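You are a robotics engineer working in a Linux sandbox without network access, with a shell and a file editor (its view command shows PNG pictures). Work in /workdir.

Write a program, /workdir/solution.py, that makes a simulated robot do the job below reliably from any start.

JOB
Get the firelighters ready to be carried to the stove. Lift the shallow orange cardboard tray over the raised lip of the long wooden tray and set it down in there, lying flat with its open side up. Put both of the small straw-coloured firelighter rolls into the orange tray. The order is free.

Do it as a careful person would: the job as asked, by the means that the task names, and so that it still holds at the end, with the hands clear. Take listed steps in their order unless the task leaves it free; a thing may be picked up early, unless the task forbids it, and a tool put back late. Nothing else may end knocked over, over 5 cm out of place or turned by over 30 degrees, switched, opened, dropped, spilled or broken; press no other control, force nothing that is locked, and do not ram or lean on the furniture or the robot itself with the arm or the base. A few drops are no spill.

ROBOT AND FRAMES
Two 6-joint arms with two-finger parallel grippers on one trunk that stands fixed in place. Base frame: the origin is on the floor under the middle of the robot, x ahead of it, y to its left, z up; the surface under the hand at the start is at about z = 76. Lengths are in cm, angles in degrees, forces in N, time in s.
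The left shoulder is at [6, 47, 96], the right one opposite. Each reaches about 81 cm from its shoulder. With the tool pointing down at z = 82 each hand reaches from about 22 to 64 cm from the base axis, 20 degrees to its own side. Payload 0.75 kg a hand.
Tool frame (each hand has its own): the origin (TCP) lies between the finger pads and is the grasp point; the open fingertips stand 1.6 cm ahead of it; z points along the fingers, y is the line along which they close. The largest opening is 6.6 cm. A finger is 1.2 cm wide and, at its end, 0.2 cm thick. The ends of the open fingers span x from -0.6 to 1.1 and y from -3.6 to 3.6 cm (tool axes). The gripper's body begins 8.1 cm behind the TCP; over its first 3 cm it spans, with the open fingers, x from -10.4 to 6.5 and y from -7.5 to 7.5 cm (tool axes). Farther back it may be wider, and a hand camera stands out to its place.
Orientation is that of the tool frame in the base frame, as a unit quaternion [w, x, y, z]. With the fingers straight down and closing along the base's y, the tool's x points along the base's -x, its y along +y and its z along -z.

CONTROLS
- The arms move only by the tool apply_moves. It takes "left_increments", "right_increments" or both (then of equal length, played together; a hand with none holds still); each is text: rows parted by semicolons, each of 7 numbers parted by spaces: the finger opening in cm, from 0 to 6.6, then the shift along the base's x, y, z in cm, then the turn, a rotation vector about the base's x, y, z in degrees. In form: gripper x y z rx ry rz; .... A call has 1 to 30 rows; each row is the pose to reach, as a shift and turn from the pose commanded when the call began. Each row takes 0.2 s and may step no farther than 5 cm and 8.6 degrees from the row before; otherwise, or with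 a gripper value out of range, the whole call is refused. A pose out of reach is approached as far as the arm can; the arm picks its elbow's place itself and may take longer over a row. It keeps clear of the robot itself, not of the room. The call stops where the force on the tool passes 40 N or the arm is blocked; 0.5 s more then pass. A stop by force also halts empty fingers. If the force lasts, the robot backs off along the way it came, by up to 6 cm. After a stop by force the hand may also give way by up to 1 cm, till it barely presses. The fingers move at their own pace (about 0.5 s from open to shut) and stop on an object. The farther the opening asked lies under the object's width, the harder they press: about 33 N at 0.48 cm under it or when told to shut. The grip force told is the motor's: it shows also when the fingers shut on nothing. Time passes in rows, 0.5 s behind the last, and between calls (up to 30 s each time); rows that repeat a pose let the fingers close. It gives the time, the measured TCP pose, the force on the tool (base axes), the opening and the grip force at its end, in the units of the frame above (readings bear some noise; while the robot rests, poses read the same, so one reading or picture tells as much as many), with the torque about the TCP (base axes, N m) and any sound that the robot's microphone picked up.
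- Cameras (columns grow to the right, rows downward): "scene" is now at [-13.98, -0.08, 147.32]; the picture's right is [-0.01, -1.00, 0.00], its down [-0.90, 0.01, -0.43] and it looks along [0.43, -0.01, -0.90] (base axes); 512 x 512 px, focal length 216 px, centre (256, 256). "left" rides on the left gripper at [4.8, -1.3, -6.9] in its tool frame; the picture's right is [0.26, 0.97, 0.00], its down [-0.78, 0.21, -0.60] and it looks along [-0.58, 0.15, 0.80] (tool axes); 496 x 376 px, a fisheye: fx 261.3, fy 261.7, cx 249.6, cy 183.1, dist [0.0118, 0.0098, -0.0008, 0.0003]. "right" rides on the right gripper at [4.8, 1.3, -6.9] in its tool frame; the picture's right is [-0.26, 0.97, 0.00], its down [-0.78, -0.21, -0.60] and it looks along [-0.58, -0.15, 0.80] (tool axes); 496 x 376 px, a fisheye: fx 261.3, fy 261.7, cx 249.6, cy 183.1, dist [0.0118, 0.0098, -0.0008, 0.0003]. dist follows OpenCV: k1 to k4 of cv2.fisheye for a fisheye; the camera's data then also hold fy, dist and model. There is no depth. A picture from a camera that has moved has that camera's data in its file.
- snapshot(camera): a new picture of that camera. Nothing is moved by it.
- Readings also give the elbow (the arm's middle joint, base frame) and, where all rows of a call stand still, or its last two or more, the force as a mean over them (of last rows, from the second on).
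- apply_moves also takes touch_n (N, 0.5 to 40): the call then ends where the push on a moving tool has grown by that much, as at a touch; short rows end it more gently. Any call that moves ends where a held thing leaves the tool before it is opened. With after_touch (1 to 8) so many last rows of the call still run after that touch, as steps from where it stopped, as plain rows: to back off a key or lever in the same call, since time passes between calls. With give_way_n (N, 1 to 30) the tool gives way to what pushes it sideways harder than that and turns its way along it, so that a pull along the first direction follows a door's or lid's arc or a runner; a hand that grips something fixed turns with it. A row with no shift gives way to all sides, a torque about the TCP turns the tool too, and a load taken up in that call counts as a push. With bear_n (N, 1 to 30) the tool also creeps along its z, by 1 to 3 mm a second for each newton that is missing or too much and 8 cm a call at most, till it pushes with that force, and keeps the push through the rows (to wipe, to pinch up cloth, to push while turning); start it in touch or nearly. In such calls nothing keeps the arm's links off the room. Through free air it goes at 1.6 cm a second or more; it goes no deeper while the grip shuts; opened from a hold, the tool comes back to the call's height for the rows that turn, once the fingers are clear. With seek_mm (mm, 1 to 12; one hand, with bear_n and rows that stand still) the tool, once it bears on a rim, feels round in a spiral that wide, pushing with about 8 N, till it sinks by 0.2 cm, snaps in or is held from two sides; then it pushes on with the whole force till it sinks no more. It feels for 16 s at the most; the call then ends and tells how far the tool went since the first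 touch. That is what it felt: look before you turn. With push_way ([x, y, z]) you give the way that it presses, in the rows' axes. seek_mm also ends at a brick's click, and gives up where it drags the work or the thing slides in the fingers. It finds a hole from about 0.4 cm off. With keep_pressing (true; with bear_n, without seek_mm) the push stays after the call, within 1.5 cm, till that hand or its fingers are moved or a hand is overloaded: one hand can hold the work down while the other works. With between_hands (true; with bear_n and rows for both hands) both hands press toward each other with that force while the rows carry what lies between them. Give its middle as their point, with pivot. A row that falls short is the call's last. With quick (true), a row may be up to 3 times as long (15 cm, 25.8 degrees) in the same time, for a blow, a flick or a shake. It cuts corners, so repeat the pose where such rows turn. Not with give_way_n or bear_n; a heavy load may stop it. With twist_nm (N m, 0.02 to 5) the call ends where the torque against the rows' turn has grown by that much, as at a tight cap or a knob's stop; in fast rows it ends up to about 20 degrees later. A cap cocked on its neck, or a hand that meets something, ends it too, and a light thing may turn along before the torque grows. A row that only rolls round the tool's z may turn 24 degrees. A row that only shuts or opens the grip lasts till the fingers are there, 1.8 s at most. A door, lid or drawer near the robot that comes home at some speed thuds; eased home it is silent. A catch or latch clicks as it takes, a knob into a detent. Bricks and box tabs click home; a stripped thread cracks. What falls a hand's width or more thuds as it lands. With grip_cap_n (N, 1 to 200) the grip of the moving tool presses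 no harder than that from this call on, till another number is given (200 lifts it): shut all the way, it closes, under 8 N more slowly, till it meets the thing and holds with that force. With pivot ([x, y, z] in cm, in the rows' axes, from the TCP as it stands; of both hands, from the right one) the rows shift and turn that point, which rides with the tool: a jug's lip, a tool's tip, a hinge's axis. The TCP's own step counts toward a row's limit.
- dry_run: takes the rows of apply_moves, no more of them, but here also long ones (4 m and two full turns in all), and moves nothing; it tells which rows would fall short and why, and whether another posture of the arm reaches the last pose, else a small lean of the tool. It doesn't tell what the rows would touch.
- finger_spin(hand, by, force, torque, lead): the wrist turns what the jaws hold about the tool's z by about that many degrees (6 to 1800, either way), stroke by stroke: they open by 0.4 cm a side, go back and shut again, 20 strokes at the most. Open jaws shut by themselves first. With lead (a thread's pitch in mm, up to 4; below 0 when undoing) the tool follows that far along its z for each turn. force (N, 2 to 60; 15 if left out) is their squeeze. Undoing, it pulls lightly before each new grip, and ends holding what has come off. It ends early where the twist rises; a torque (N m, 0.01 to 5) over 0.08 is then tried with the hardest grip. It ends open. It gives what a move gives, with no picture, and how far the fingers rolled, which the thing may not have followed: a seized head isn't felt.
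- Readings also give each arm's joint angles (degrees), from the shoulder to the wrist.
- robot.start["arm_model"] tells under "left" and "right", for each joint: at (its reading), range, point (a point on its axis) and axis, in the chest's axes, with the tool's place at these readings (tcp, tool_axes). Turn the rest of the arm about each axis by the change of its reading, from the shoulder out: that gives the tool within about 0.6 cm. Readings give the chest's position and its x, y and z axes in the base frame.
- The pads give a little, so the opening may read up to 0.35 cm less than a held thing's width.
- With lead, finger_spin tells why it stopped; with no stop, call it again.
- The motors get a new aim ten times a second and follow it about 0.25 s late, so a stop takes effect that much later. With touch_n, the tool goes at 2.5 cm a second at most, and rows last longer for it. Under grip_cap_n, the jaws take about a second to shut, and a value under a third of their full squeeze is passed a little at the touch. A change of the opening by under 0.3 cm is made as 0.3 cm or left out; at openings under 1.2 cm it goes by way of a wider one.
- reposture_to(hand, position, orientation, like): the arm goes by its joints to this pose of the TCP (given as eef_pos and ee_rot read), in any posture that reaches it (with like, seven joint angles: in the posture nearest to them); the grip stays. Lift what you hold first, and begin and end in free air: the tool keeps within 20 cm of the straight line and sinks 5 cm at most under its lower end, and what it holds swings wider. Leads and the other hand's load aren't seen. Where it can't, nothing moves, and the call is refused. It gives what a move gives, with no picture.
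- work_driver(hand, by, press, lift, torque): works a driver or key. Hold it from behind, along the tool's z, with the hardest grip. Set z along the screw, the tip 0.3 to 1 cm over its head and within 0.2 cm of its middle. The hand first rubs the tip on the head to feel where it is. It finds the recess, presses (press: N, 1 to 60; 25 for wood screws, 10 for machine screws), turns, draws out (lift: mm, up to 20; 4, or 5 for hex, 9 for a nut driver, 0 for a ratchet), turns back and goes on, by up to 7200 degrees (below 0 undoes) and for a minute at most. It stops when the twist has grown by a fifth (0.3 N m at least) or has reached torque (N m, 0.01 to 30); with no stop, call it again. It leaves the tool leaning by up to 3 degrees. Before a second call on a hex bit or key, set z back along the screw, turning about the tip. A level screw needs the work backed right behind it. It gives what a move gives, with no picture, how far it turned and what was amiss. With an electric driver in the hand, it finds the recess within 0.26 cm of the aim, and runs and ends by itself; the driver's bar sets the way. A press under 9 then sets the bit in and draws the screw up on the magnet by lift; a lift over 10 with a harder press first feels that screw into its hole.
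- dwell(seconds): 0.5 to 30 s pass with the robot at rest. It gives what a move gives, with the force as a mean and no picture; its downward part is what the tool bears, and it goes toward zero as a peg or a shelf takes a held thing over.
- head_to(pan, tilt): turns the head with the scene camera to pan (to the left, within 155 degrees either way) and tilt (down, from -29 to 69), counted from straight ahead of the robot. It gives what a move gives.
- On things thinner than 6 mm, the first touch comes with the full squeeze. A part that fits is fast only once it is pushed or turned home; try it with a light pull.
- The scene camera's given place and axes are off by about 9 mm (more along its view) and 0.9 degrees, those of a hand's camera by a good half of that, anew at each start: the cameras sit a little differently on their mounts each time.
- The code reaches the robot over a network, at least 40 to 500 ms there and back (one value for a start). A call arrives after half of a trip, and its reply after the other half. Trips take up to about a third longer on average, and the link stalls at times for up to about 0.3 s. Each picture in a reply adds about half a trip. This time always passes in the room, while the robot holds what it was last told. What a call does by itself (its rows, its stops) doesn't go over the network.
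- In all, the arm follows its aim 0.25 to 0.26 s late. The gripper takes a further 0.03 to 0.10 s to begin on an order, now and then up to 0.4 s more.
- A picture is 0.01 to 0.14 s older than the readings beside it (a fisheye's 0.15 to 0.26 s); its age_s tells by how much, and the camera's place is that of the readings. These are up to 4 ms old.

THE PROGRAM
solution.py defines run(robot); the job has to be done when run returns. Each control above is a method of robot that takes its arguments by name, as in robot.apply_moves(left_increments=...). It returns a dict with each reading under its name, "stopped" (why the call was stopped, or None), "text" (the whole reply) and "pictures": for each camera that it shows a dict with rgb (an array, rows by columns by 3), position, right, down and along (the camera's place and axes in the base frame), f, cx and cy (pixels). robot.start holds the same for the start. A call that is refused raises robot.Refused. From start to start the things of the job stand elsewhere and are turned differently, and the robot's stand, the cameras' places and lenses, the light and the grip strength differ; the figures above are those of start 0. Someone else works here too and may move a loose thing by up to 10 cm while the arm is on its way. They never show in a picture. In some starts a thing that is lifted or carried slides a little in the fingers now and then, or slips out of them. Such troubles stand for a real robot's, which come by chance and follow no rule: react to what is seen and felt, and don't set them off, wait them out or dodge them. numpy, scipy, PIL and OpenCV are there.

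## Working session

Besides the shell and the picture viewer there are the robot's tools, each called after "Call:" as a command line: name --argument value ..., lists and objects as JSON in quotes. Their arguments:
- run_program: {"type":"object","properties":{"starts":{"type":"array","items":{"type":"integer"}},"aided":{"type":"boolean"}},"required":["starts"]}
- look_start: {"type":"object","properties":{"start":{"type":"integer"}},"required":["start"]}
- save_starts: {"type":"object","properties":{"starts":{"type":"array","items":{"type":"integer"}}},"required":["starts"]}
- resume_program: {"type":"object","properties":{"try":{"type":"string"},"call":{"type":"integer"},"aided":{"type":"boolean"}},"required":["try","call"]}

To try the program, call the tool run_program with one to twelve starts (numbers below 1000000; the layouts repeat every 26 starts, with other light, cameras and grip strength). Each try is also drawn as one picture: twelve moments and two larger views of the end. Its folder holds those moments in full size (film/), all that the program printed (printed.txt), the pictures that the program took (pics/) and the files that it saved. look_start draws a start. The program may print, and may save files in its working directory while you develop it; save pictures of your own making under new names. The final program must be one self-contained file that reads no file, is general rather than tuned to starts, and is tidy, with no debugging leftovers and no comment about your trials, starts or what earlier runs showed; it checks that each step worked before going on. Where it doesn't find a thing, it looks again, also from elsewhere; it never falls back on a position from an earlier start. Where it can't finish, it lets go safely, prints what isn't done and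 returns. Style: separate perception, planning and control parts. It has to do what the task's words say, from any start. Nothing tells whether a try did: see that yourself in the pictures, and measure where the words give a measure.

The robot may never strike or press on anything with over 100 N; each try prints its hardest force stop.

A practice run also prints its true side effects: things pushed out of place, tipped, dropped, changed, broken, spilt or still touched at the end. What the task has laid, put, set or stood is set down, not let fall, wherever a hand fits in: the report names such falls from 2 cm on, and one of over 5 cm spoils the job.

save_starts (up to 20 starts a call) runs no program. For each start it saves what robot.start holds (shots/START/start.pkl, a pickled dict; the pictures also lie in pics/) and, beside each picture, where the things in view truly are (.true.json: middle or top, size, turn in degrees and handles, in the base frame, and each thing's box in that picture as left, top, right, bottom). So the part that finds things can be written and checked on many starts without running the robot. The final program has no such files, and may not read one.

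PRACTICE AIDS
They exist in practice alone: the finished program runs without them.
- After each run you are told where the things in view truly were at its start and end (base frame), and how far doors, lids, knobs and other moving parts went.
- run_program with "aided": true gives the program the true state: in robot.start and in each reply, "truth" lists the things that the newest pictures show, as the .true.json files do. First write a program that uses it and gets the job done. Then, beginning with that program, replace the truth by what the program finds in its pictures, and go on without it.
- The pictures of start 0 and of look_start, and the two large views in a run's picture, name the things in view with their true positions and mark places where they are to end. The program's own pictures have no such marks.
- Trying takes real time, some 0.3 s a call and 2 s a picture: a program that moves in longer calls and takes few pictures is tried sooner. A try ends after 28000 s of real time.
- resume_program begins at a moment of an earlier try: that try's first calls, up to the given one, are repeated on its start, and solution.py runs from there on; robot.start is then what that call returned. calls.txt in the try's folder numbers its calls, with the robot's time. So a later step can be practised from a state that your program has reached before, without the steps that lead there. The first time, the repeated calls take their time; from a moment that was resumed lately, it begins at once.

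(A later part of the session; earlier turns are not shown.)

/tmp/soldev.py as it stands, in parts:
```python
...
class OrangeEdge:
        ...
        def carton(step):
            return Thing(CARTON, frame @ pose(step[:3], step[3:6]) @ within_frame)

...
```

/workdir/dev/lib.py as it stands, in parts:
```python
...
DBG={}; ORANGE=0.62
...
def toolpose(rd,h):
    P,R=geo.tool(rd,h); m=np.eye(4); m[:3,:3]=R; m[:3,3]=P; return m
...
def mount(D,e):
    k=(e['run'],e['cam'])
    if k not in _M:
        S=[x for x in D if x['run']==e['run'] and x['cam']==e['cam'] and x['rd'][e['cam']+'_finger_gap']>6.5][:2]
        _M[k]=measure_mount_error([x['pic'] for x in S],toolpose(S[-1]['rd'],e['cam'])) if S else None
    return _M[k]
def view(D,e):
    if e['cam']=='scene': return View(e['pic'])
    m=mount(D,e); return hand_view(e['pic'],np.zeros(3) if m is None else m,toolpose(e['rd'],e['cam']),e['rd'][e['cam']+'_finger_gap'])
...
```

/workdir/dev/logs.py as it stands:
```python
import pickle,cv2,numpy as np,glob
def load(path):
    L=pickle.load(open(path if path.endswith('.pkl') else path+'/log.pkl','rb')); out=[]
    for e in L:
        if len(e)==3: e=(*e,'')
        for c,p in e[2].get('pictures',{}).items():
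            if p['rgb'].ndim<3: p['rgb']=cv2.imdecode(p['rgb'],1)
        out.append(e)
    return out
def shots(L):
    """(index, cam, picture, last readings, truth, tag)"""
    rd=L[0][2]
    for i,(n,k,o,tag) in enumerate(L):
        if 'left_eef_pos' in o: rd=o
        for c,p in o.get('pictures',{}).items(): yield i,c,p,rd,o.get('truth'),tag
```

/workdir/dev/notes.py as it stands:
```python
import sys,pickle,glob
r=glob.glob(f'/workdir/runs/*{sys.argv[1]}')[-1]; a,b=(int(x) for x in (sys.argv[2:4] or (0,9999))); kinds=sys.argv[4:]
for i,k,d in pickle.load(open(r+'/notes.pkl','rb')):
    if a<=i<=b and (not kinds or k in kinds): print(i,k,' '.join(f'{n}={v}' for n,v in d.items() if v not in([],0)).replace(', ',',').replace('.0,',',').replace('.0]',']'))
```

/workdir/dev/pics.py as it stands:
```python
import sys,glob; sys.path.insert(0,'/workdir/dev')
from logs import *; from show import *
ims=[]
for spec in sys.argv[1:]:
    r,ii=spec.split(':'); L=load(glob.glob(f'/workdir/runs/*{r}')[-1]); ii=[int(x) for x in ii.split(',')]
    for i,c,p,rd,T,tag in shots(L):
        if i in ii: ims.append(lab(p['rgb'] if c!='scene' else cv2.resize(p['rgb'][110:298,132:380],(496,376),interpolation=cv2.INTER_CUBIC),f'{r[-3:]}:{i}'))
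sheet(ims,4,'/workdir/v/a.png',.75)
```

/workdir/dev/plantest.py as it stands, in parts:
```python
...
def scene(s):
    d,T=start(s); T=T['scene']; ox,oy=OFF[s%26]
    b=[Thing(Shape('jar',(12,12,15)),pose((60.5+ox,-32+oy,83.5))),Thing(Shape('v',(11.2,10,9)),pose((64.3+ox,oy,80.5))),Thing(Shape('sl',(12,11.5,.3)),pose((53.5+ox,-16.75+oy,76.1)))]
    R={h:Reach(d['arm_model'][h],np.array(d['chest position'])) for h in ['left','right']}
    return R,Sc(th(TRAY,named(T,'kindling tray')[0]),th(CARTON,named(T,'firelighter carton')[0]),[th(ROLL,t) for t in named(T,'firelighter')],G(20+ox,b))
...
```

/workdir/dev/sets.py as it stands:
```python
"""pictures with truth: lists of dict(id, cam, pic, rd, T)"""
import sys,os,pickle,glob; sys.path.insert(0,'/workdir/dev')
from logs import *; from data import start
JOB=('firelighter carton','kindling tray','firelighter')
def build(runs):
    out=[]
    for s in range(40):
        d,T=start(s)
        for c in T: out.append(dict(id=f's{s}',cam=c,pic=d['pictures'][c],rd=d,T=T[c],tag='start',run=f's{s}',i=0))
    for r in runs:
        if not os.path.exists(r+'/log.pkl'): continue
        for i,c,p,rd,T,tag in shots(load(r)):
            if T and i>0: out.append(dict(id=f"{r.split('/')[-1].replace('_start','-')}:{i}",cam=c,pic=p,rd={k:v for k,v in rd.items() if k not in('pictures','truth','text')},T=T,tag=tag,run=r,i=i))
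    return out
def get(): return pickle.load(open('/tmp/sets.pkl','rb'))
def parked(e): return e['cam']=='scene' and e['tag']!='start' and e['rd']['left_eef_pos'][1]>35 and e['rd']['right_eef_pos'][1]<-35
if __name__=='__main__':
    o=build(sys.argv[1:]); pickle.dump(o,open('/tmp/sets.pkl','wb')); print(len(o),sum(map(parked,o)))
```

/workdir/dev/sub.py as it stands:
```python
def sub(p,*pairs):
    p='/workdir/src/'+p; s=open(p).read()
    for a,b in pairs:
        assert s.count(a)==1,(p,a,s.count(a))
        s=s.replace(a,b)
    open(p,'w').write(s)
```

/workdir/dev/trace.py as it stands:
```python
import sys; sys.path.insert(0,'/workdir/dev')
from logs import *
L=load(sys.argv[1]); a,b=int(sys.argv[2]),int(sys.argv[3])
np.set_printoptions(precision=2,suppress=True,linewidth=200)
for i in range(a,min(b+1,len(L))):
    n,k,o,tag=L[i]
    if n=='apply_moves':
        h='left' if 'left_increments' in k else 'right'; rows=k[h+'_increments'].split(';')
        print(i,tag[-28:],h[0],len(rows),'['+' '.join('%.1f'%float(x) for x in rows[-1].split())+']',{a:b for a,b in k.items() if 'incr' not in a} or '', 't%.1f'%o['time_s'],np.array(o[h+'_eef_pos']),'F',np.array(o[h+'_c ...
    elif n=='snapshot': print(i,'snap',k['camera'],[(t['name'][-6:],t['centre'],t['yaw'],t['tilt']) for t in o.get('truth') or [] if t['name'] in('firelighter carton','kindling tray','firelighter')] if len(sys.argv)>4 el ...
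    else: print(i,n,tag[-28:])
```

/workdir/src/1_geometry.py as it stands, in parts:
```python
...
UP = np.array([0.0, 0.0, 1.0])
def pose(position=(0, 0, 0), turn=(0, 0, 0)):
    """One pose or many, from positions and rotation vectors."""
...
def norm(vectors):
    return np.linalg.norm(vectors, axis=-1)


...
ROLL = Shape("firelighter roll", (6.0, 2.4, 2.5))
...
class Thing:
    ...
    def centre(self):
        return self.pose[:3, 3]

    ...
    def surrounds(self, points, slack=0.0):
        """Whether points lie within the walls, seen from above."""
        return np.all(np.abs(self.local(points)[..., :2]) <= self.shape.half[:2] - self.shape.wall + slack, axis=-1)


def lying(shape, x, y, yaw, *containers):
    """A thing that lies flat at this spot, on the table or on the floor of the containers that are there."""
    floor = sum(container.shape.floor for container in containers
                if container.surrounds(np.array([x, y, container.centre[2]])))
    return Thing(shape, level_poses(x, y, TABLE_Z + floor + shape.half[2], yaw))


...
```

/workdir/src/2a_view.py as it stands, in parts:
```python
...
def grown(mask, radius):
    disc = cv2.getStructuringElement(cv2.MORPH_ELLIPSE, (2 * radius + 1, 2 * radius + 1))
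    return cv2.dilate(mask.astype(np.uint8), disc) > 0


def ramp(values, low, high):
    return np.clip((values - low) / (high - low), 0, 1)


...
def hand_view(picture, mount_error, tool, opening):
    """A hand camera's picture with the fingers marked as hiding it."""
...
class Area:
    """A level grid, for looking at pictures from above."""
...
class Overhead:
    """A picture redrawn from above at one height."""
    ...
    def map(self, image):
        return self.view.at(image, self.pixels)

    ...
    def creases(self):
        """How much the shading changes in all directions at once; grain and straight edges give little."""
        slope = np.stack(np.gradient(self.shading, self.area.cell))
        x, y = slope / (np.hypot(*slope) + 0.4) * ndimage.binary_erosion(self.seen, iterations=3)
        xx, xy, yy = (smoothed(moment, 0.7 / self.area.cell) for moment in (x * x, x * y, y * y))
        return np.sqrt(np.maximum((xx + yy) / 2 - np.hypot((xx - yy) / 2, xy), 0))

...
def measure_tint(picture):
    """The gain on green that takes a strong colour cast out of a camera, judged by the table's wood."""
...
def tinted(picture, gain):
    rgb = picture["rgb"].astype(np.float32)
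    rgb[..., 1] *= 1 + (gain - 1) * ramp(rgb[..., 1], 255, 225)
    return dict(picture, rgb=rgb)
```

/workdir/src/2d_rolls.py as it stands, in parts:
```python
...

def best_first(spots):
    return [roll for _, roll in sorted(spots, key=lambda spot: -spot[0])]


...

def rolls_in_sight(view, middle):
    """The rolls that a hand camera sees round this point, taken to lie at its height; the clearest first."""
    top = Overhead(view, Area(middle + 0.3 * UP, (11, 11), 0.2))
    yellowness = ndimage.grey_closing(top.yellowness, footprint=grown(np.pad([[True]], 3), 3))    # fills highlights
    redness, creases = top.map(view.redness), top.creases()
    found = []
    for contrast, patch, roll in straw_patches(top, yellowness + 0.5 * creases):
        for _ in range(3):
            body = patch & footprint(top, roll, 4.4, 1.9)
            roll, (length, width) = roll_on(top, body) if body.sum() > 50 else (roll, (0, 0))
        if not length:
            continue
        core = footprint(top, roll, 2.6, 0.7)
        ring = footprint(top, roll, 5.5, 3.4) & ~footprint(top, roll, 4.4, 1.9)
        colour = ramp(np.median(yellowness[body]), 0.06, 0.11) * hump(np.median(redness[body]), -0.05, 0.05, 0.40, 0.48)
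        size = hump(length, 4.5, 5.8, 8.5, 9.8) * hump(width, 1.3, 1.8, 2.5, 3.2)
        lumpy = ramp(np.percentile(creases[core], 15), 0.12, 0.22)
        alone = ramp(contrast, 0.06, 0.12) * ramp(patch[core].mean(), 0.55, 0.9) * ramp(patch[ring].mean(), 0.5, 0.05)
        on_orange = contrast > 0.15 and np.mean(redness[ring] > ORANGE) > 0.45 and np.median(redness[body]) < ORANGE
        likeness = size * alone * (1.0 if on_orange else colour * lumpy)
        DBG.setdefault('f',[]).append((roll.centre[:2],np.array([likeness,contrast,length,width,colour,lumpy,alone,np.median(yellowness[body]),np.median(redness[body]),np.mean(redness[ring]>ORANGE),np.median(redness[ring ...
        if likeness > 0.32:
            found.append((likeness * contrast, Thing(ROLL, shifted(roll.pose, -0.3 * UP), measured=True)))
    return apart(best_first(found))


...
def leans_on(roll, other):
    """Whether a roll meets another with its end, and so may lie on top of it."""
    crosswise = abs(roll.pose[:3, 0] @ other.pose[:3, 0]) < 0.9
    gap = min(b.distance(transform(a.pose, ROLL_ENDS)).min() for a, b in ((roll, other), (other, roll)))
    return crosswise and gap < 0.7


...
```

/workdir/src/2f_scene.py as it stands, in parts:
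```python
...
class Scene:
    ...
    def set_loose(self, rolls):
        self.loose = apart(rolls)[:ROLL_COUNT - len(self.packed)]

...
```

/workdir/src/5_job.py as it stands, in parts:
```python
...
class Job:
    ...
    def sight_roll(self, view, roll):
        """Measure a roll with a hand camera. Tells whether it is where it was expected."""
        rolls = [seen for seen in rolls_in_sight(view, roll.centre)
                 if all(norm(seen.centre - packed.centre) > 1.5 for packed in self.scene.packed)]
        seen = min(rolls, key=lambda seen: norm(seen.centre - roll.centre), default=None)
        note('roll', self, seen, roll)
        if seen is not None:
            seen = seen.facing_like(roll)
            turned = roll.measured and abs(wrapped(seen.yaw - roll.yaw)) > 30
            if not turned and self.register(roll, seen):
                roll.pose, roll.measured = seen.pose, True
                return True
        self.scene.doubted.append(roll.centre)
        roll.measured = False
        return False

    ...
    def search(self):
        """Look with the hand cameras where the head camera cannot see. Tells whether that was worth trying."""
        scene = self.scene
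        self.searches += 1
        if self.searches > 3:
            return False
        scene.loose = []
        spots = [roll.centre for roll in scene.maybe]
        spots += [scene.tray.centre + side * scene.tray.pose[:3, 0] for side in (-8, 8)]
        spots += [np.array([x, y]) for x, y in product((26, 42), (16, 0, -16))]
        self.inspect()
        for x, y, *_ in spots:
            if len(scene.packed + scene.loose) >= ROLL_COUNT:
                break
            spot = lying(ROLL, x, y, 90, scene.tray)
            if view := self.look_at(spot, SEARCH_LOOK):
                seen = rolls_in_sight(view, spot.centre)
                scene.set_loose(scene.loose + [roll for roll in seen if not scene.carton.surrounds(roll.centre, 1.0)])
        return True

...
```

```bash
cd /workdir && python dev/notes.py 018_start1018 0 200 survey plan roll inspect 2>&1 | cut -c1-300 | tail -42; python dev/events.py runs/018_start1018 | cut -c1-200
```

```text
44 inspect offset=[-0.5,-0.9] tray=([48.5,13.4,78.5],89,0) carton=([48.5,13.4,77.8],90,0) loose=[([28.4,-9.6,77.2],15,0),([36,18.4,77.2],105,0)]
47 survey offset=[-0.5,-0.9] tray=([48.3,13.4,78.5],89,0) carton=([48.3,13.7,77.8],90,0) loose=[([28.4,-9.2,77.2],15,0),([36,18.4,77.2],105,0)] tsc=[0.78,0.39] cc=[0.6,39.6] spots=[(1,[28,-9]),(1,[36,18]),(0.132,[69,26]),(0.123,[62,32])]
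47 plan offset=[-0.5,-0.9] hand=left thing=firelighter roll at=([36,18.4,77.2],105,0) to=([48.3,16.6,78.4],180,0) into=orange tray cost=2.3 opening=5.6 lean=11
49 roll offset=[-0.5,-0.9] seen=None was=([36,18.4,77.2],105,0) f=[([35.4,18.7],[0.16,0.1,8.67,2.19,0.81,0.38,0.6,0.1,0.25,0,0.32,0.03]),([43.2,28],[0.22,0.12,5.82,2.12,0.3,0.74,0.98,0.08,0.41,0,0.4,0.04])]
52 survey offset=[-0.5,-0.9] tray=([48.3,13.4,78.5],89,0) carton=([48.3,13.6,77.8],89,0) loose=[([28.4,-9.2,77.2],15,0),([35.6,18.4,77.2],105,0)] tsc=[0.78,0.27] cc=[0.6,40.8] spots=[(1,[28,-9]),(0.82,[36,18]),(0.131,[69,26]),(0.12,[62,32])]
52 plan offset=[-0.5,-0.9] hand=left thing=firelighter roll at=([35.6,18.4,77.2],105,0) to=([48.4,16.5,78.4],179,0) into=orange tray cost=2.5 opening=5.6 lean=11
54 roll offset=[-0.5,-0.9] seen=None was=([35.6,18.4,77.2],105,0)
57 survey offset=[-0.5,-0.9] tray=([48.3,13.4,78.5],89,0) carton=([48.3,13.6,77.8],90,0) loose=[([28.4,-9.2,77.2],15,0),([36,18.4,77.2],105,0)] tsc=[0.78,0.27] cc=[0.6,38.4] spots=[(1,[28,-9]),(0.64,[36,18]),(0.132,[69,26]),(0.111,[62,32])]
57 plan offset=[-0.5,-0.9] hand=left thing=firelighter roll at=([28.4,-9.2,77.2],15,0) to=([48.3,10.7,78.4],0,0) into=orange tray cost=2.9 opening=5.6 lean=18
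59 roll offset=[-0.5,-0.9] seen=([28.2,-9.2,77.2],-176,0) was=([28.4,-9.2,77.2],15,0) f=[([28.2,-9.2],[0.98,0.2,6.84,2.34,1,1,0.98,0.14,0.07,0,0.07,-0.05])]
61 roll offset=[-0.7,-0.8] seen=([29.1,-9,77.2],-178,0) was=([28.4,-9.2,77.2],4,0) f=[([29.1,-9],[1,0.21,6.87,2.23,1,1,1,0.19,0.13,0,0.09,0.01])]
74 inspect offset=[-0.8,-0.3] tray=([48.3,13.4,78.5],89,0) carton=([48.3,13.6,77.8],90,0) packed=[([48.2,10.3,78.4],175,0)] loose=[([36,18.4,77.2],105,0)] f=[([48.2,10.3],[1,0.24,7.15,2.36,0.93,1,1,0.11,0.08,0.67,0.69,-0.1])]
77 survey offset=[-0.8,-0.3] tray=([48.5,13.4,78.5],89,0) carton=([47.3,14.2,77.8],88,0) packed=[([47.1,10.9,78.4],172,0)] loose=[([35.6,18.4,77.2],105,0)] tsc=[0.85,0.44] cc=[1.5,12.1] spots=[(0.64,[36,18]),(0.125,[69,26]),(0.112,[62,32]),(0.095,[54,37])]
77 plan offset=[-0.8,-0.3] hand=left thing=firelighter roll at=([35.6,18.4,77.2],105,0) to=([47.5,17.1,78.4],178,0) into=orange tray cost=3.3 opening=5.6 lean=11
79 roll offset=[-0.8,-0.3] seen=None was=([35.6,18.4,77.2],105,0) f=[([35.9,17.1],[0.18,0.11,8.09,2.12,1,0.33,0.56,0.12,0.22,0,0.35,0.03]),([43.2,27.3],[0.14,0.12,6.08,1.91,0.15,0.96,1,0.07,0.42,0,0.36,0.03])]
82 survey offset=[-0.8,-0.3] tray=([48.5,13.3,78.5],89,0) carton=([47.3,14.2,77.8],88,0) packed=[([47.1,10.9,78.4],172,0)] tsc=[0.86,0.44] cc=[1.4,12] spots=[(0.46,[36,18]),(0.131,[69,26]),(0.128,[56,33]),(0.119,[62,32])]
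84 survey offset=[-0.8,-0.3] tray=([48.6,13.3,78.5],89,0) carton=([47.5,14.3,77.8],87,0) packed=[([47.3,10.9,78.4],172,0)] tsc=[0.87,0.46] cc=[4.3,14.9] spots=[(0.46,[36,18]),(0.117,[56,33]),(0.11,[62,32]),(0.096,[55,37])]
86 survey offset=[-0.8,-0.3] tray=([48.4,13.2,78.5],89,0) carton=([47.2,14.1,77.8],88,0) packed=[([47,10.7,78.4],172,0)] tsc=[0.86,0.47] cc=[2.5,13.1] spots=[(0.46,[36,18]),(0.195,[69,26]),(0.164,[56,33]),(0.15,[56,36])]
88 survey offset=[-0.8,-0.3] tray=([48.5,13.5,78.5],90,0) carton=([47.4,14.4,77.8],88,0) packed=[([47.1,11,78.4],172,0)] tsc=[0.87,0.42] cc=[1.5,11.4] spots=[(0.46,[36,18]),(0.221,[69,28]),(0.068,[56,33]),(0.046,[59,36])]
90 inspect offset=[0.1,-1.4] tray=([48.5,13.5,78.5],90,0) carton=([47.4,14.4,77.8],90,0) packed=[([47,11.1,78.4],178,0)] f=[([46,11.3],[0.67,0.15,8.58,2.67,0.5,1,0.95,0.08,0.12,0.67,0.68,-0.09]),([47,11.1],[1,0.2,6.95,2.3,0.5,1,1,0.08,0.07,0.64,0.68,-0.09])]
96 survey offset=[0.1,-1.4] tray=([48.5,13.3,78.5],89,0) carton=([47.3,14.3,77.8],87,0) packed=[([46.7,11.1,78.4],174,0)] loose=[([34.9,18.8,77.2],98,0)] tsc=[0.87,0.32] cc=[1.7,11.8] spots=[(0.46,[36,18]),(0.152,[56,33]),(0.112,[69,26]),(0.101,[56,36])]
96 plan offset=[0.1,-1.4] hand=left thing=firelighter roll at=([34.9,18.8,77.2],98,0) to=([47.4,17.2,78.4],177,0) into=orange tray cost=3.8 opening=5.6 lean=9
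98 roll offset=[0.1,-1.4] seen=None was=([34.9,18.8,77.2],98,0) f=[([34.9,18.8],[0.37,0.18,6.15,1.91,0.72,0.55,0.92,0.16,0.02,0,0.35,0.01])]
101 survey offset=[0.1,-1.4] tray=([48.5,13.3,78.5],89,0) carton=([47.3,14.3,77.8],87,0) packed=[([46.7,11,78.4],175,0)] tsc=[0.86,0.32] cc=[1.7,11.7] spots=[(0.28,[36,18]),(0.155,[56,33]),(0.115,[54,40]),(0.107,[69,26])]
103 survey offset=[0.1,-1.4] tray=([48.7,13.4,78.5],89,0) carton=([47.5,14.3,77.8],88,0) packed=[([47,11,78.4],176,0)] tsc=[0.88,0.42] cc=[2.8,12.7] spots=[(0.28,[36,18]),(0.133,[55,40]),(0.111,[56,33]),(0.098,[60,36])]
105 survey offset=[0.1,-1.4] tray=([48.4,13.2,78.5],89,0) carton=([47.3,14.1,77.8],87,0) packed=[([46.7,10.8,78.4],175,0)] tsc=[0.85,0.46] cc=[2.9,13.5] spots=[(0.28,[36,18]),(0.278,[69,27]),(0.169,[56,33]),(0.076,[60,34])]
107 survey offset=[0.1,-1.4] tray=([48.4,13.4,78.5],90,0) carton=([47.4,14.4,77.8],88,0) packed=[([46.8,11.2,78.4],176,0)] tsc=[0.87,0.31] cc=[2.4,38.3] spots=[(0.28,[36,18]),(0.162,[69,27]),(0.09,[62,33]),(0.062,[56,33])]
109 inspect offset=[0.2,-1.5] tray=([48.4,13.4,78.5],90,0) carton=([47.4,14.4,77.8],91,0) packed=[([47.3,11.1,78.4],175,0)] f=[([47.3,11.1],[0.78,0.19,7.24,2.49,0.17,1,0.78,0.07,0.08,0.69,0.68,-0.09])]
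115 survey offset=[0.2,-1.5] tray=([48.4,13.3,78.5],89,0) carton=([47.3,14.2,77.8],88,0) packed=[([47.1,10.9,78.4],172,0)] loose=[([34.4,18.5,77.2],99,0)] tsc=[0.86,0.31] cc=[4.7,15.3] spots=[(0.28,[36,18]),(0.126,[59,32]),(0.117,[60,38]),(0.117,[69,26])]
115 plan offset=[0.2,-1.5] hand=left thing=firelighter roll at=([34.4,18.5,77.2],99,0) to=([47.5,17.1,78.4],178,0) into=orange tray cost=4.5 opening=5.6 lean=11
117 roll offset=[0.2,-1.5] seen=None was=([34.4,18.5,77.2],99,0) f=[([34.4,18.5],[0.35,0.15,6.28,1.68,1,0.6,0.77,0.14,0.16,0,0.1,0.03])]
120 survey offset=[0.2,-1.5] tray=([48.4,13.3,78.5],89,0) carton=([47.4,14.2,77.8],88,0) packed=[([47.1,10.9,78.4],172,0)] tsc=[0.86,0.44] cc=[5.8,16.4] spots=[(0.125,[59,32]),(0.121,[69,26]),(0.117,[60,38]),(0.113,[56,33])]
122 survey offset=[0.2,-1.5] tray=([48.7,13.5,78.5],89,0) carton=([47.6,14.3,77.8],88,0) packed=[([47.3,11,78.4],172,0)] tsc=[0.87,0.21] cc=[4.7,15.2] spots=[(0.1,[36,18]),(0.093,[64,33]),(0.089,[62,32]),(0.087,[61,34])]
124 survey offset=[0.2,-1.5] tray=([48.4,13.1,78.5],89,0) carton=([47.2,14.1,77.8],88,0) packed=[([47,10.7,78.4],172,0)] tsc=[0.86,0.32] cc=[2.7,13.1] spots=[(0.177,[69,26]),(0.132,[54,37]),(0.129,[54,34]),(0.1,[36,18])]
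126 survey offset=[0.2,-1.5] tray=([48.4,13.3,78.5],90,0) carton=([47.5,14.4,77.8],87,0) packed=[([47.2,11.1,78.4],171,0)] tsc=[0.86,0.42] cc=[2.6,39] spots=[(0.149,[69,26]),(0.1,[36,18]),(0.09,[60,34]),(0.055,[63,41])]
128 inspect offset=[0.1,-1.3] tray=([48.4,13.3,78.5],90,0) carton=([47.5,14.4,77.8],90,0) packed=[([47.5,11,78.4],174,0)] f=[([47.5,11],[1,0.22,7.33,2.49,0.25,1,1,0.07,0.08,0.72,0.7,-0.11])]
147 survey offset=[0.1,-1.3] tray=([48.4,13.3,78.5],89,0) carton=([47.3,14.3,77.8],86,0) packed=[([47.2,10.9,78.4],170,0)] loose=[([35.5,18,78],108,0)] tsc=[0.88,0.31] cc=[6.2,16.9] spots=[(0.283,[69,27]),(0.149,[61,38]),(0.129,[63,40]),(0.105,[60,40])]
147 plan offset=[0.1,-1.3] hand=left thing=firelighter roll at=([35.5,18,78],108,0) to=([47.5,17.2,78.4],-4,0) into=orange tray cost=5.5 opening=4.2 lean=11
149 roll offset=[0.1,-1.3] seen=([34.9,18.3,78],106,0) was=([35.5,18,78],108,0) f=[([45.8,11],[0.88,0.16,8.46,2.56,0.22,1,0.96,0.07,0.14,0.69,0.69,-0.1]),([47.7,10.9],[1,0.16,6.54,2.44,0,1,1,0.06,0.08,0.72,0.69,-0.1]),([47,11],[0.88,0.18,8.06,2.4,0,1,0.88,0.05,0.1,0.68,0.69,-0.1]),([47.7,10.9],[1,0.
151 roll offset=[-0.6,-1] seen=([35.6,18.1,78],109,0) was=([35.5,18,78],106,0) f=[([35.6,18.1],[0.5,0.18,5.27,1.75,1,0.94,1,0.17,0.16,0,0.38,0.03])]
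163 inspect offset=[-0.6,-0.7] tray=([48.4,13.3,78.5],89,0) carton=([47.3,14.3,77.8],91,0) packed=[([46.4,16.6,78.4],178,0),([47.5,10.9,78.4],175,0)] f=[([45.8,11],[0.2,0.18,9.14,2.71,0.09,1,0.56,0.06,0.18,0.71,0.7,-0.14]),([46.4,16.6],[0.56,0.2,8.46,2.56,0,0.57,0.61,0.04,0.1,0.75,0.7,-0.14])]
166 survey offset=[-0.6,-0.7] tray=([48.3,13.3,78.5],89,0) carton=([46.8,14.6,77.8],89,0) packed=[([45.8,16.9,78.4],177,0),([46.8,11.2,78.4],173,0)] tsc=[0.91,0.47] cc=[9,19.1] spots=[(0.182,[69,26]),(0.144,[61,38]),(0.106,[60,40]),(0.082,[62,32])]
== runs/018_start1018
   67 inhand ighter was None now [ 0.6 -0.   0.8 -0.3  1.5] gap 2.3 z 87.1 at [47.8 10.3 86.3]
   74 moved ighter (array([47.9,  9.8, 82. ]), 177.0, 16) -> (array([46.9, 10.1, 78.5]), 177.0, 0) hands [46.3 14.3 87.9] [ 23.8 -38.1 103.4]
   163 moved ighter (array([47.2, 16.1, 81. ]), -3.0, 5) -> (array([46.8, 16.1, 78.5]), -3.0, 0) hands [45.3 15.4 89.2] [ 23.9 -38.  103.4]
```

```bash
cd /workdir && python dev/pics.py 018_start1018:49,54,79,98,117,149,151,163
```

```text
(no output)
```

View /workdir/v/a.png

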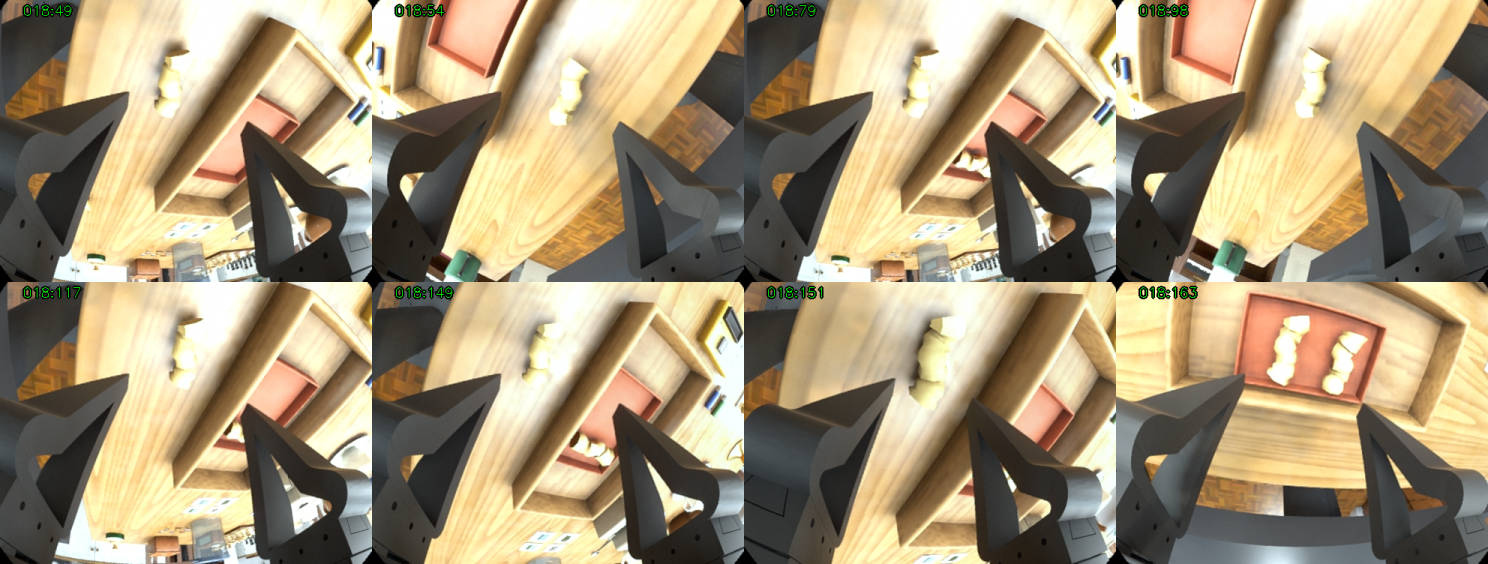

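```bash
cd /workdir/dev && cat > t_glare.py <<'E'
from lib import *
from logs import load,shots
L=load('/workdir/runs/018_start1018'); g=measure_tint(L[0][2]['pictures']['left']); print(g)
rows=[]
for i,c,p,rd,T,tag in shots(L):
    if i not in (49,54,98,117,151): continue
    v=hand_view(tinted(p,g),np.zeros(3),toolpose(rd,c),rd[c+'_finger_gap']); m=np.array([35.5,17.6,77.25]); DBG['f']=[]
    rolls_in_sight(v,m)
    for q,f in DBG['f']:
        if norm(q-m[:2])<4: print(i,q,f)
    top=Overhead(v,Area(m+0.3*UP,(7,7),0.2)); y=ndimage.grey_closing(top.yellowness,footprint=grown(np.pad([[True]],3),3)); cr=top.creases()
    def G(a,lo,hi): return np.repeat((ramp(a,lo,hi)*255).astype(np.uint8)[...,None],3,-1)
    ims=[np.stack([top.map(v.rgb[...,k]) for k in range(3)],-1).clip(0,255).astype(np.uint8),G(y,-.05,.25),G(cr,0,.4),G(y+.5*cr,0,.4),G(top.map(v.redness),-.1,.6),G(top.shading,5.4,6.3)]
    rows.append(np.hstack([cv2.resize(x,None,fx=2.6,fy=2.6) for x in ims]))
cv2.imwrite('/workdir/v/a.png',np.vstack(rows)[...,::-1])
E
python t_glare.py
```

```text
0.9736627
49 [35.15 17.31] [0.16 0.1  8.81 2.2  0.78 0.48 0.57 0.1  0.23 0.   0.34 0.03]
49 [35.24 16.88] [0.25 0.11 8.33 2.05 0.92 0.49 0.54 0.11 0.23 0.   0.35 0.03]
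54 [35.03 18.13] [0.04 0.09 8.26 2.25 0.95 0.63 0.07 0.11 0.16 0.   0.4  0.06]
98 [34.91 18.64] [0.01 0.08 8.88 2.45 1.   0.47 0.03 0.11 0.22 0.   0.41 0.05]
98 [35.14 16.39] [0.02 0.07 7.87 2.64 0.44 0.48 0.13 0.08 0.22 0.   0.4  0.05]
117 [35.18 16.74] [0.06 0.09 8.44 1.91 1.   0.41 0.15 0.12 0.24 0.   0.31 0.04]
117 [35.22 16.37] [0.08 0.09 8.27 2.01 1.   0.41 0.2  0.11 0.23 0.   0.32 0.04]
151 [35.42 16.62] [0.57 0.18 5.29 1.82 1.   0.93 1.   0.17 0.14 0.   0.38 0.03]
```

View /workdir/v/a.png

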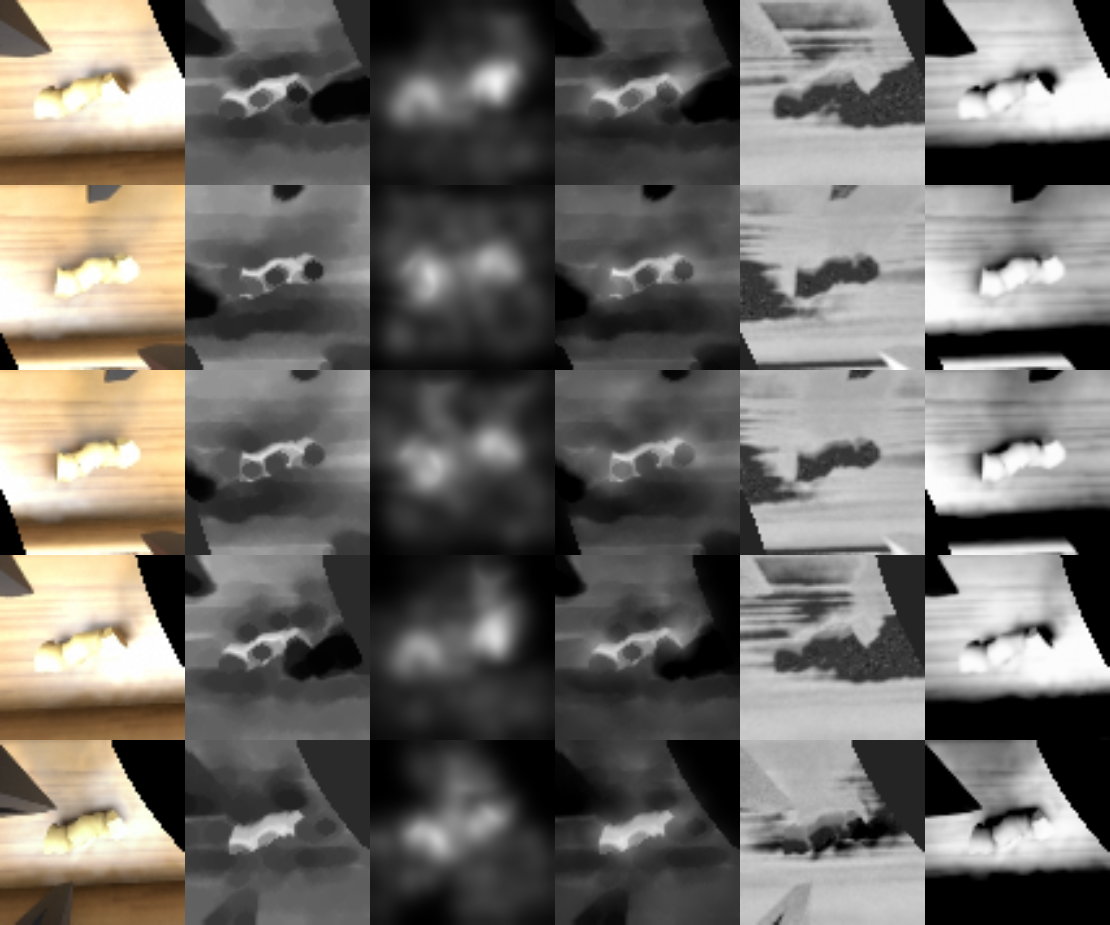

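```bash
cd /workdir && PYTHONPATH=dev python - <<'E'
from sub import sub
sub('2d_rolls.py',
('''def rolls_in_sight(view, middle):
    """The rolls that a hand camera sees round this point, taken to lie at its height; the clearest first."""
    top = Overhead(view, Area(middle + 0.3 * UP, (11, 11), 0.2))
    yellowness = ndimage.grey_closing(top.yellowness, footprint=grown(np.pad([[True]], 3), 3))    # fills highlights
    redness, creases = top.map(view.redness), top.creases()
''','''def without_highlights(top):
    """The yellowness, with small gaps and larger burnt-out spots filled in from round them."""
    small, large = (ndimage.grey_closing(top.yellowness, footprint=grown(np.pad([[True]], radius), radius))
                    for radius in (3, 6))
    return np.where(top.map(top.view.rgb[..., 1]) > 245, large, small)


def rolls_in_sight(view, middle, expected=None):
    """The rolls that a hand camera sees round this point, taken to lie at its height; the clearest first.

    A faint one counts too if it lies as the expected roll does.
    """
    top = Overhead(view, Area(middle + 0.3 * UP, (11, 11), 0.2))
    yellowness, redness, creases = without_highlights(top), top.map(view.redness), top.creases()
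'''),
('''        if likeness > 0.32:
''','''        as_expected = expected and norm(roll.centre - expected.centre) < 2.8 and aligned(roll, expected)
        if likeness > (0.04 if as_expected else 0.32):
'''),
('''def best_first(spots):''','''def aligned(roll, other):
    return abs(roll.pose[:3, 0] @ other.pose[:3, 0]) > 0.9


def best_first(spots):'''),
('''    crosswise = abs(roll.pose[:3, 0] @ other.pose[:3, 0]) < 0.9
''',''),
('''    return crosswise and gap < 0.7''','''    return gap < 0.7 and not aligned(roll, other)'''))
sub('5_job.py',
('rolls_in_sight(view, roll.centre)','rolls_in_sight(view, roll.centre, roll)'),
('''                seen = rolls_in_sight(view, spot.centre)
                scene.set_loose(scene.loose + [roll for roll in seen if not scene.carton.surrounds(roll.centre, 1.0)])
''','''                seen = [replace(lying(ROLL, *roll.centre[:2], roll.yaw, scene.tray), measured=True)
                        for roll in rolls_in_sight(view, spot.centre) if not scene.carton.surrounds(roll.centre, 1.0)]
                scene.set_loose(scene.loose + seen)
'''))
E
cd dev; python t_glare.py; python t_roll3.py | cut -c1-200; python t_incarton.py | head -34 | cut -c1-160
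```

```text
0.9736627
49 [35.4  17.05] [0.55 0.12 7.42 1.96 1.   0.55 1.   0.13 0.16 0.   0.35 0.03]
54 [35.18 17.84] [0.6  0.13 6.44 1.99 1.   0.6  1.   0.13 0.06 0.   0.4  0.05]
98 [35.12 18.03] [0.45 0.12 7.33 2.04 1.   0.46 0.97 0.13 0.08 0.   0.41 0.05]
117 [35.34 16.85] [0.38 0.11 7.14 1.89 1.   0.42 0.91 0.15 0.12 0.   0.32 0.04]
117 [35.35 16.75] [0.35 0.11 7.49 2.   1.   0.42 0.83 0.14 0.12 0.   0.32 0.04]
151 [35.41 16.61] [0.52 0.18 5.28 1.76 1.   0.93 1.   0.17 0.16 0.   0.37 0.03]
314 3 1
[[  0.359   0.103   5.768   1.491   0.772   0.456   0.715   0.121   0.027   0.      0.05   -0.178  -1.394  -2.509 -23.57 ]
 [  0.858   0.128   6.218   1.927   1.      1.      1.      0.132   0.066   0.      0.216  -0.166  -0.933  -1.542 -10.082]
 [  1.      0.145   6.496   2.04    1.      1.      1.      0.142   0.166   0.      0.419  -0.154  -0.77   -1.119  -6.388]
 [  1.      0.197   6.862   2.153   1.      1.      1.      0.166   0.299   0.      0.474   0.027  -0.059  -0.121  -1.779]
 [  1.      0.303   7.348   2.279   1.      1.      1.      0.206   0.354   0.718   0.697   0.061   0.464   0.953   1.588]
 [  1.      0.326   7.781   2.405   1.      1.      1.      0.228   0.374   0.745   0.705   0.075   0.777   1.227   3.802]
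 [  1.      0.361   8.408   2.563   1.      1.      1.      0.294   0.404   0.803   0.719   0.105   1.228   1.922  10.733]]
[[ 0.334  0.115  5.561  2.461  1.     0.     0.884  0.116  0.306  0.     0.369 -0.044]
 [ 0.364  0.124  5.93   2.521  1.     0.132  0.905  0.122  0.306  0.     0.383 -0.026]
 [ 0.485  0.158  7.404  2.762  1.     0.66   0.988  0.143  0.308  0.     0.44   0.045]
 [ 0.665  0.169  7.982  2.84   1.     0.775  0.998  0.197  0.342  0.425  0.594  0.053]
 [ 0.71   0.172  8.127  2.86   1.     0.804  1.     0.21   0.351  0.532  0.633  0.055]]
T ('010-4:64', array([ 0.359,  0.148,  6.224,  1.491,  1.   ,  1.   ,  0.938,  0.168,  0.198,  0.   ,  0.051,  0.076, -0.794, -0.209,  3.922]))
T ('008-4:155', array([ 0.37 ,  0.138,  6.801,  1.518,  1.   ,  1.   ,  0.849,  0.148,  0.319,  0.   ,  0.05 ,  0.063, -1.072,  0.268,  7.374]))
T ('009-14:18', array([0.456, 0.126, 7.35 , 1.988, 1.   , 0.456, 1.   , 0.16 , 0.217, 0.   , 0.364, 0.06 , 0.15 , 0.888, 1.62 ]))
T ('009-14:16', array([ 0.552,  0.136,  6.259,  1.91 ,  0.772,  0.715,  1.   ,  0.164,  0.027,  0.   ,  0.275,  0.06 , -0.235,  1.005, -0.825]))
F ('005-7:38', array([0.71 , 0.115, 8.127, 2.461, 1.   , 0.804, 0.884, 0.143, 0.351, 0.   , 0.44 , 0.055]), array([21.316,  6.041, 77.3  ]))
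F ('010-4:99', array([ 0.485,  0.158,  7.404,  2.86 ,  1.   ,  0.   ,  1.   ,  0.116,  0.306,  0.532,  0.633, -0.044]), array([49.116,  4.35 , 78.5  ]))
F ('008-9:78', array([0.334, 0.172, 5.561, 2.762, 1.   , 0.66 , 0.988, 0.21 , 0.308, 0.   , 0.369, 0.045]), array([54.812, 23.54 , 77.25 ]))
M 005-7:38 [0.674 0.12  8.211 2.288 1.    0.691 0.975 0.148 0.34  0.    0.449 0.062]
likeness contrast length width colour lumpy alone yellow red ring
T 170
[[ 0.64  0.21  5.72  1.98  0.29  0.59  0.64  0.1   0.06  0.55  0.64 -0.23]
 [ 1.    0.23  6.39  2.04  1.    1.    1.    0.13  0.07  0.6   0.66 -0.18]
 [ 1.    0.24  6.57  2.08  1.    1.    1.    0.14  0.11  0.62  0.67 -0.17]
 [ 1.    0.29  7.    2.22  1.    1.    1.    0.17  0.28  0.71  0.69 -0.15]
 [ 1.    0.33  7.45  2.38  1.    1.    1.    0.2   0.36  0.76  0.71 -0.11]
 [ 1.    0.36  7.81  2.45  1.    1.    1.    0.22  0.38  0.79  0.72 -0.07]
 [ 1.    0.42  8.27  2.57  1.    1.    1.    0.23  0.45  0.85  0.73 -0.05]]
Fin 2
[[ 0.    0.07  8.14  2.44  0.    0.16  0.07  0.02  0.35  0.21  0.54 -0.14]
 [ 0.01  0.07  8.15  2.46  0.03  0.19  0.09  0.03  0.36  0.23  0.54 -0.14]
 [ 0.05  0.08  8.18  2.48  0.1   0.24  0.14  0.03  0.37  0.26  0.55 -0.13]
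 [ 0.23  0.15  8.35  2.63  0.5   0.58  0.44  0.09  0.45  0.48  0.61 -0.07]
 [ 0.41  0.22  8.52  2.78  0.9   0.92  0.75  0.14  0.52  0.69  0.67 -0.01]
 [ 0.44  0.24  8.55  2.8   0.97  0.97  0.8   0.15  0.53  0.72  0.68 -0.  ]
 [ 0.45  0.24  8.56  2.82  1.    1.    0.82  0.15  0.54  0.74  0.68  0.  ]]
Fout 505
[[ 0.    0.06  4.34  1.28  0.    0.    0.    0.01  0.05  0.    0.05 -0.17]
 [ 0.    0.06  5.04  1.87  0.    0.    0.    0.02  0.14  0.    0.35 -0.11]
 [ 0.    0.06  5.72  2.39  0.    0.    0.02  0.03  0.26  0.    0.43 -0.02]
 [ 0.    0.08  7.41  3.21  0.    0.    0.15  0.05  0.46  0.33  0.49  0.  ]
 [ 0.    0.11  8.44  3.47  1.    0.13  0.64  0.13  0.5   0.46  0.54  0.04]
 [ 0.    0.15  8.79  3.54  1.    0.52  0.97  0.17  0.51  0.54  0.66  0.05]
 [ 0.11  0.26  9.53  3.65  1.    0.9   1.    0.28  0.53  0.59  0.71  0.14]]
[]
018_start1018 163 T [ 0.64  0.24  7.61  2.34  1.    0.59  0.64  0.14  0.07  0.67  0.67 -0.1 ]
012_start29 68 T [ 0.9   0.23  7.53  2.57  1.    1.    1.    0.16  0.35  0.73  0.69 -0.15]
015_start42 91 T [ 0.93  0.33  5.72  2.51  1.    1.    1.    0.17  0.3   0.55  0.68 -0.14]
010_start10 83 T [ 0.99  0.29  7.92  2.51  1.    1.    1.    0.22  0.26  0.8   0.7  -0.14]
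018_start1013 83 T [ 1.    0.29  8.07  2.26  1.    1.    1.    0.2   0.16  0.69  0.67 -0.1 ]
007_start3 56 T [ 1.    0.3   7.    2.21  1.    1.    1.    0.17  0.22  0.73  0.7  -0.16]
007_start3 90 T [ 1.    0.3   6.96  2.15  1.    1.    1.    0.17  0.24  0.73  0.7  -0.16]
007_start3 106 T [ 1.    0.29  7.33  2.22  1.    1.    1.    0.15  0.23  0.78  0.69 -0.14]
```

```bash
cd /workdir && python dev/pics.py 010_start4:99,64 008_start9:78 008_start4:155; python dev/trace.py runs/010_start4 99 99 t | cut -c1-300
```

```text
99 snap left [('carton', [48.4, 13.2, 77.8], 88.0, 0), ('g tray', [48.7, 12.5, 78.5], -90.0, 0), ('ighter', [27.9, -9.9, 77.3], -176.0, 0), ('ighter', [48.3, 15.8, 78.5], 178.0, 0)]
```

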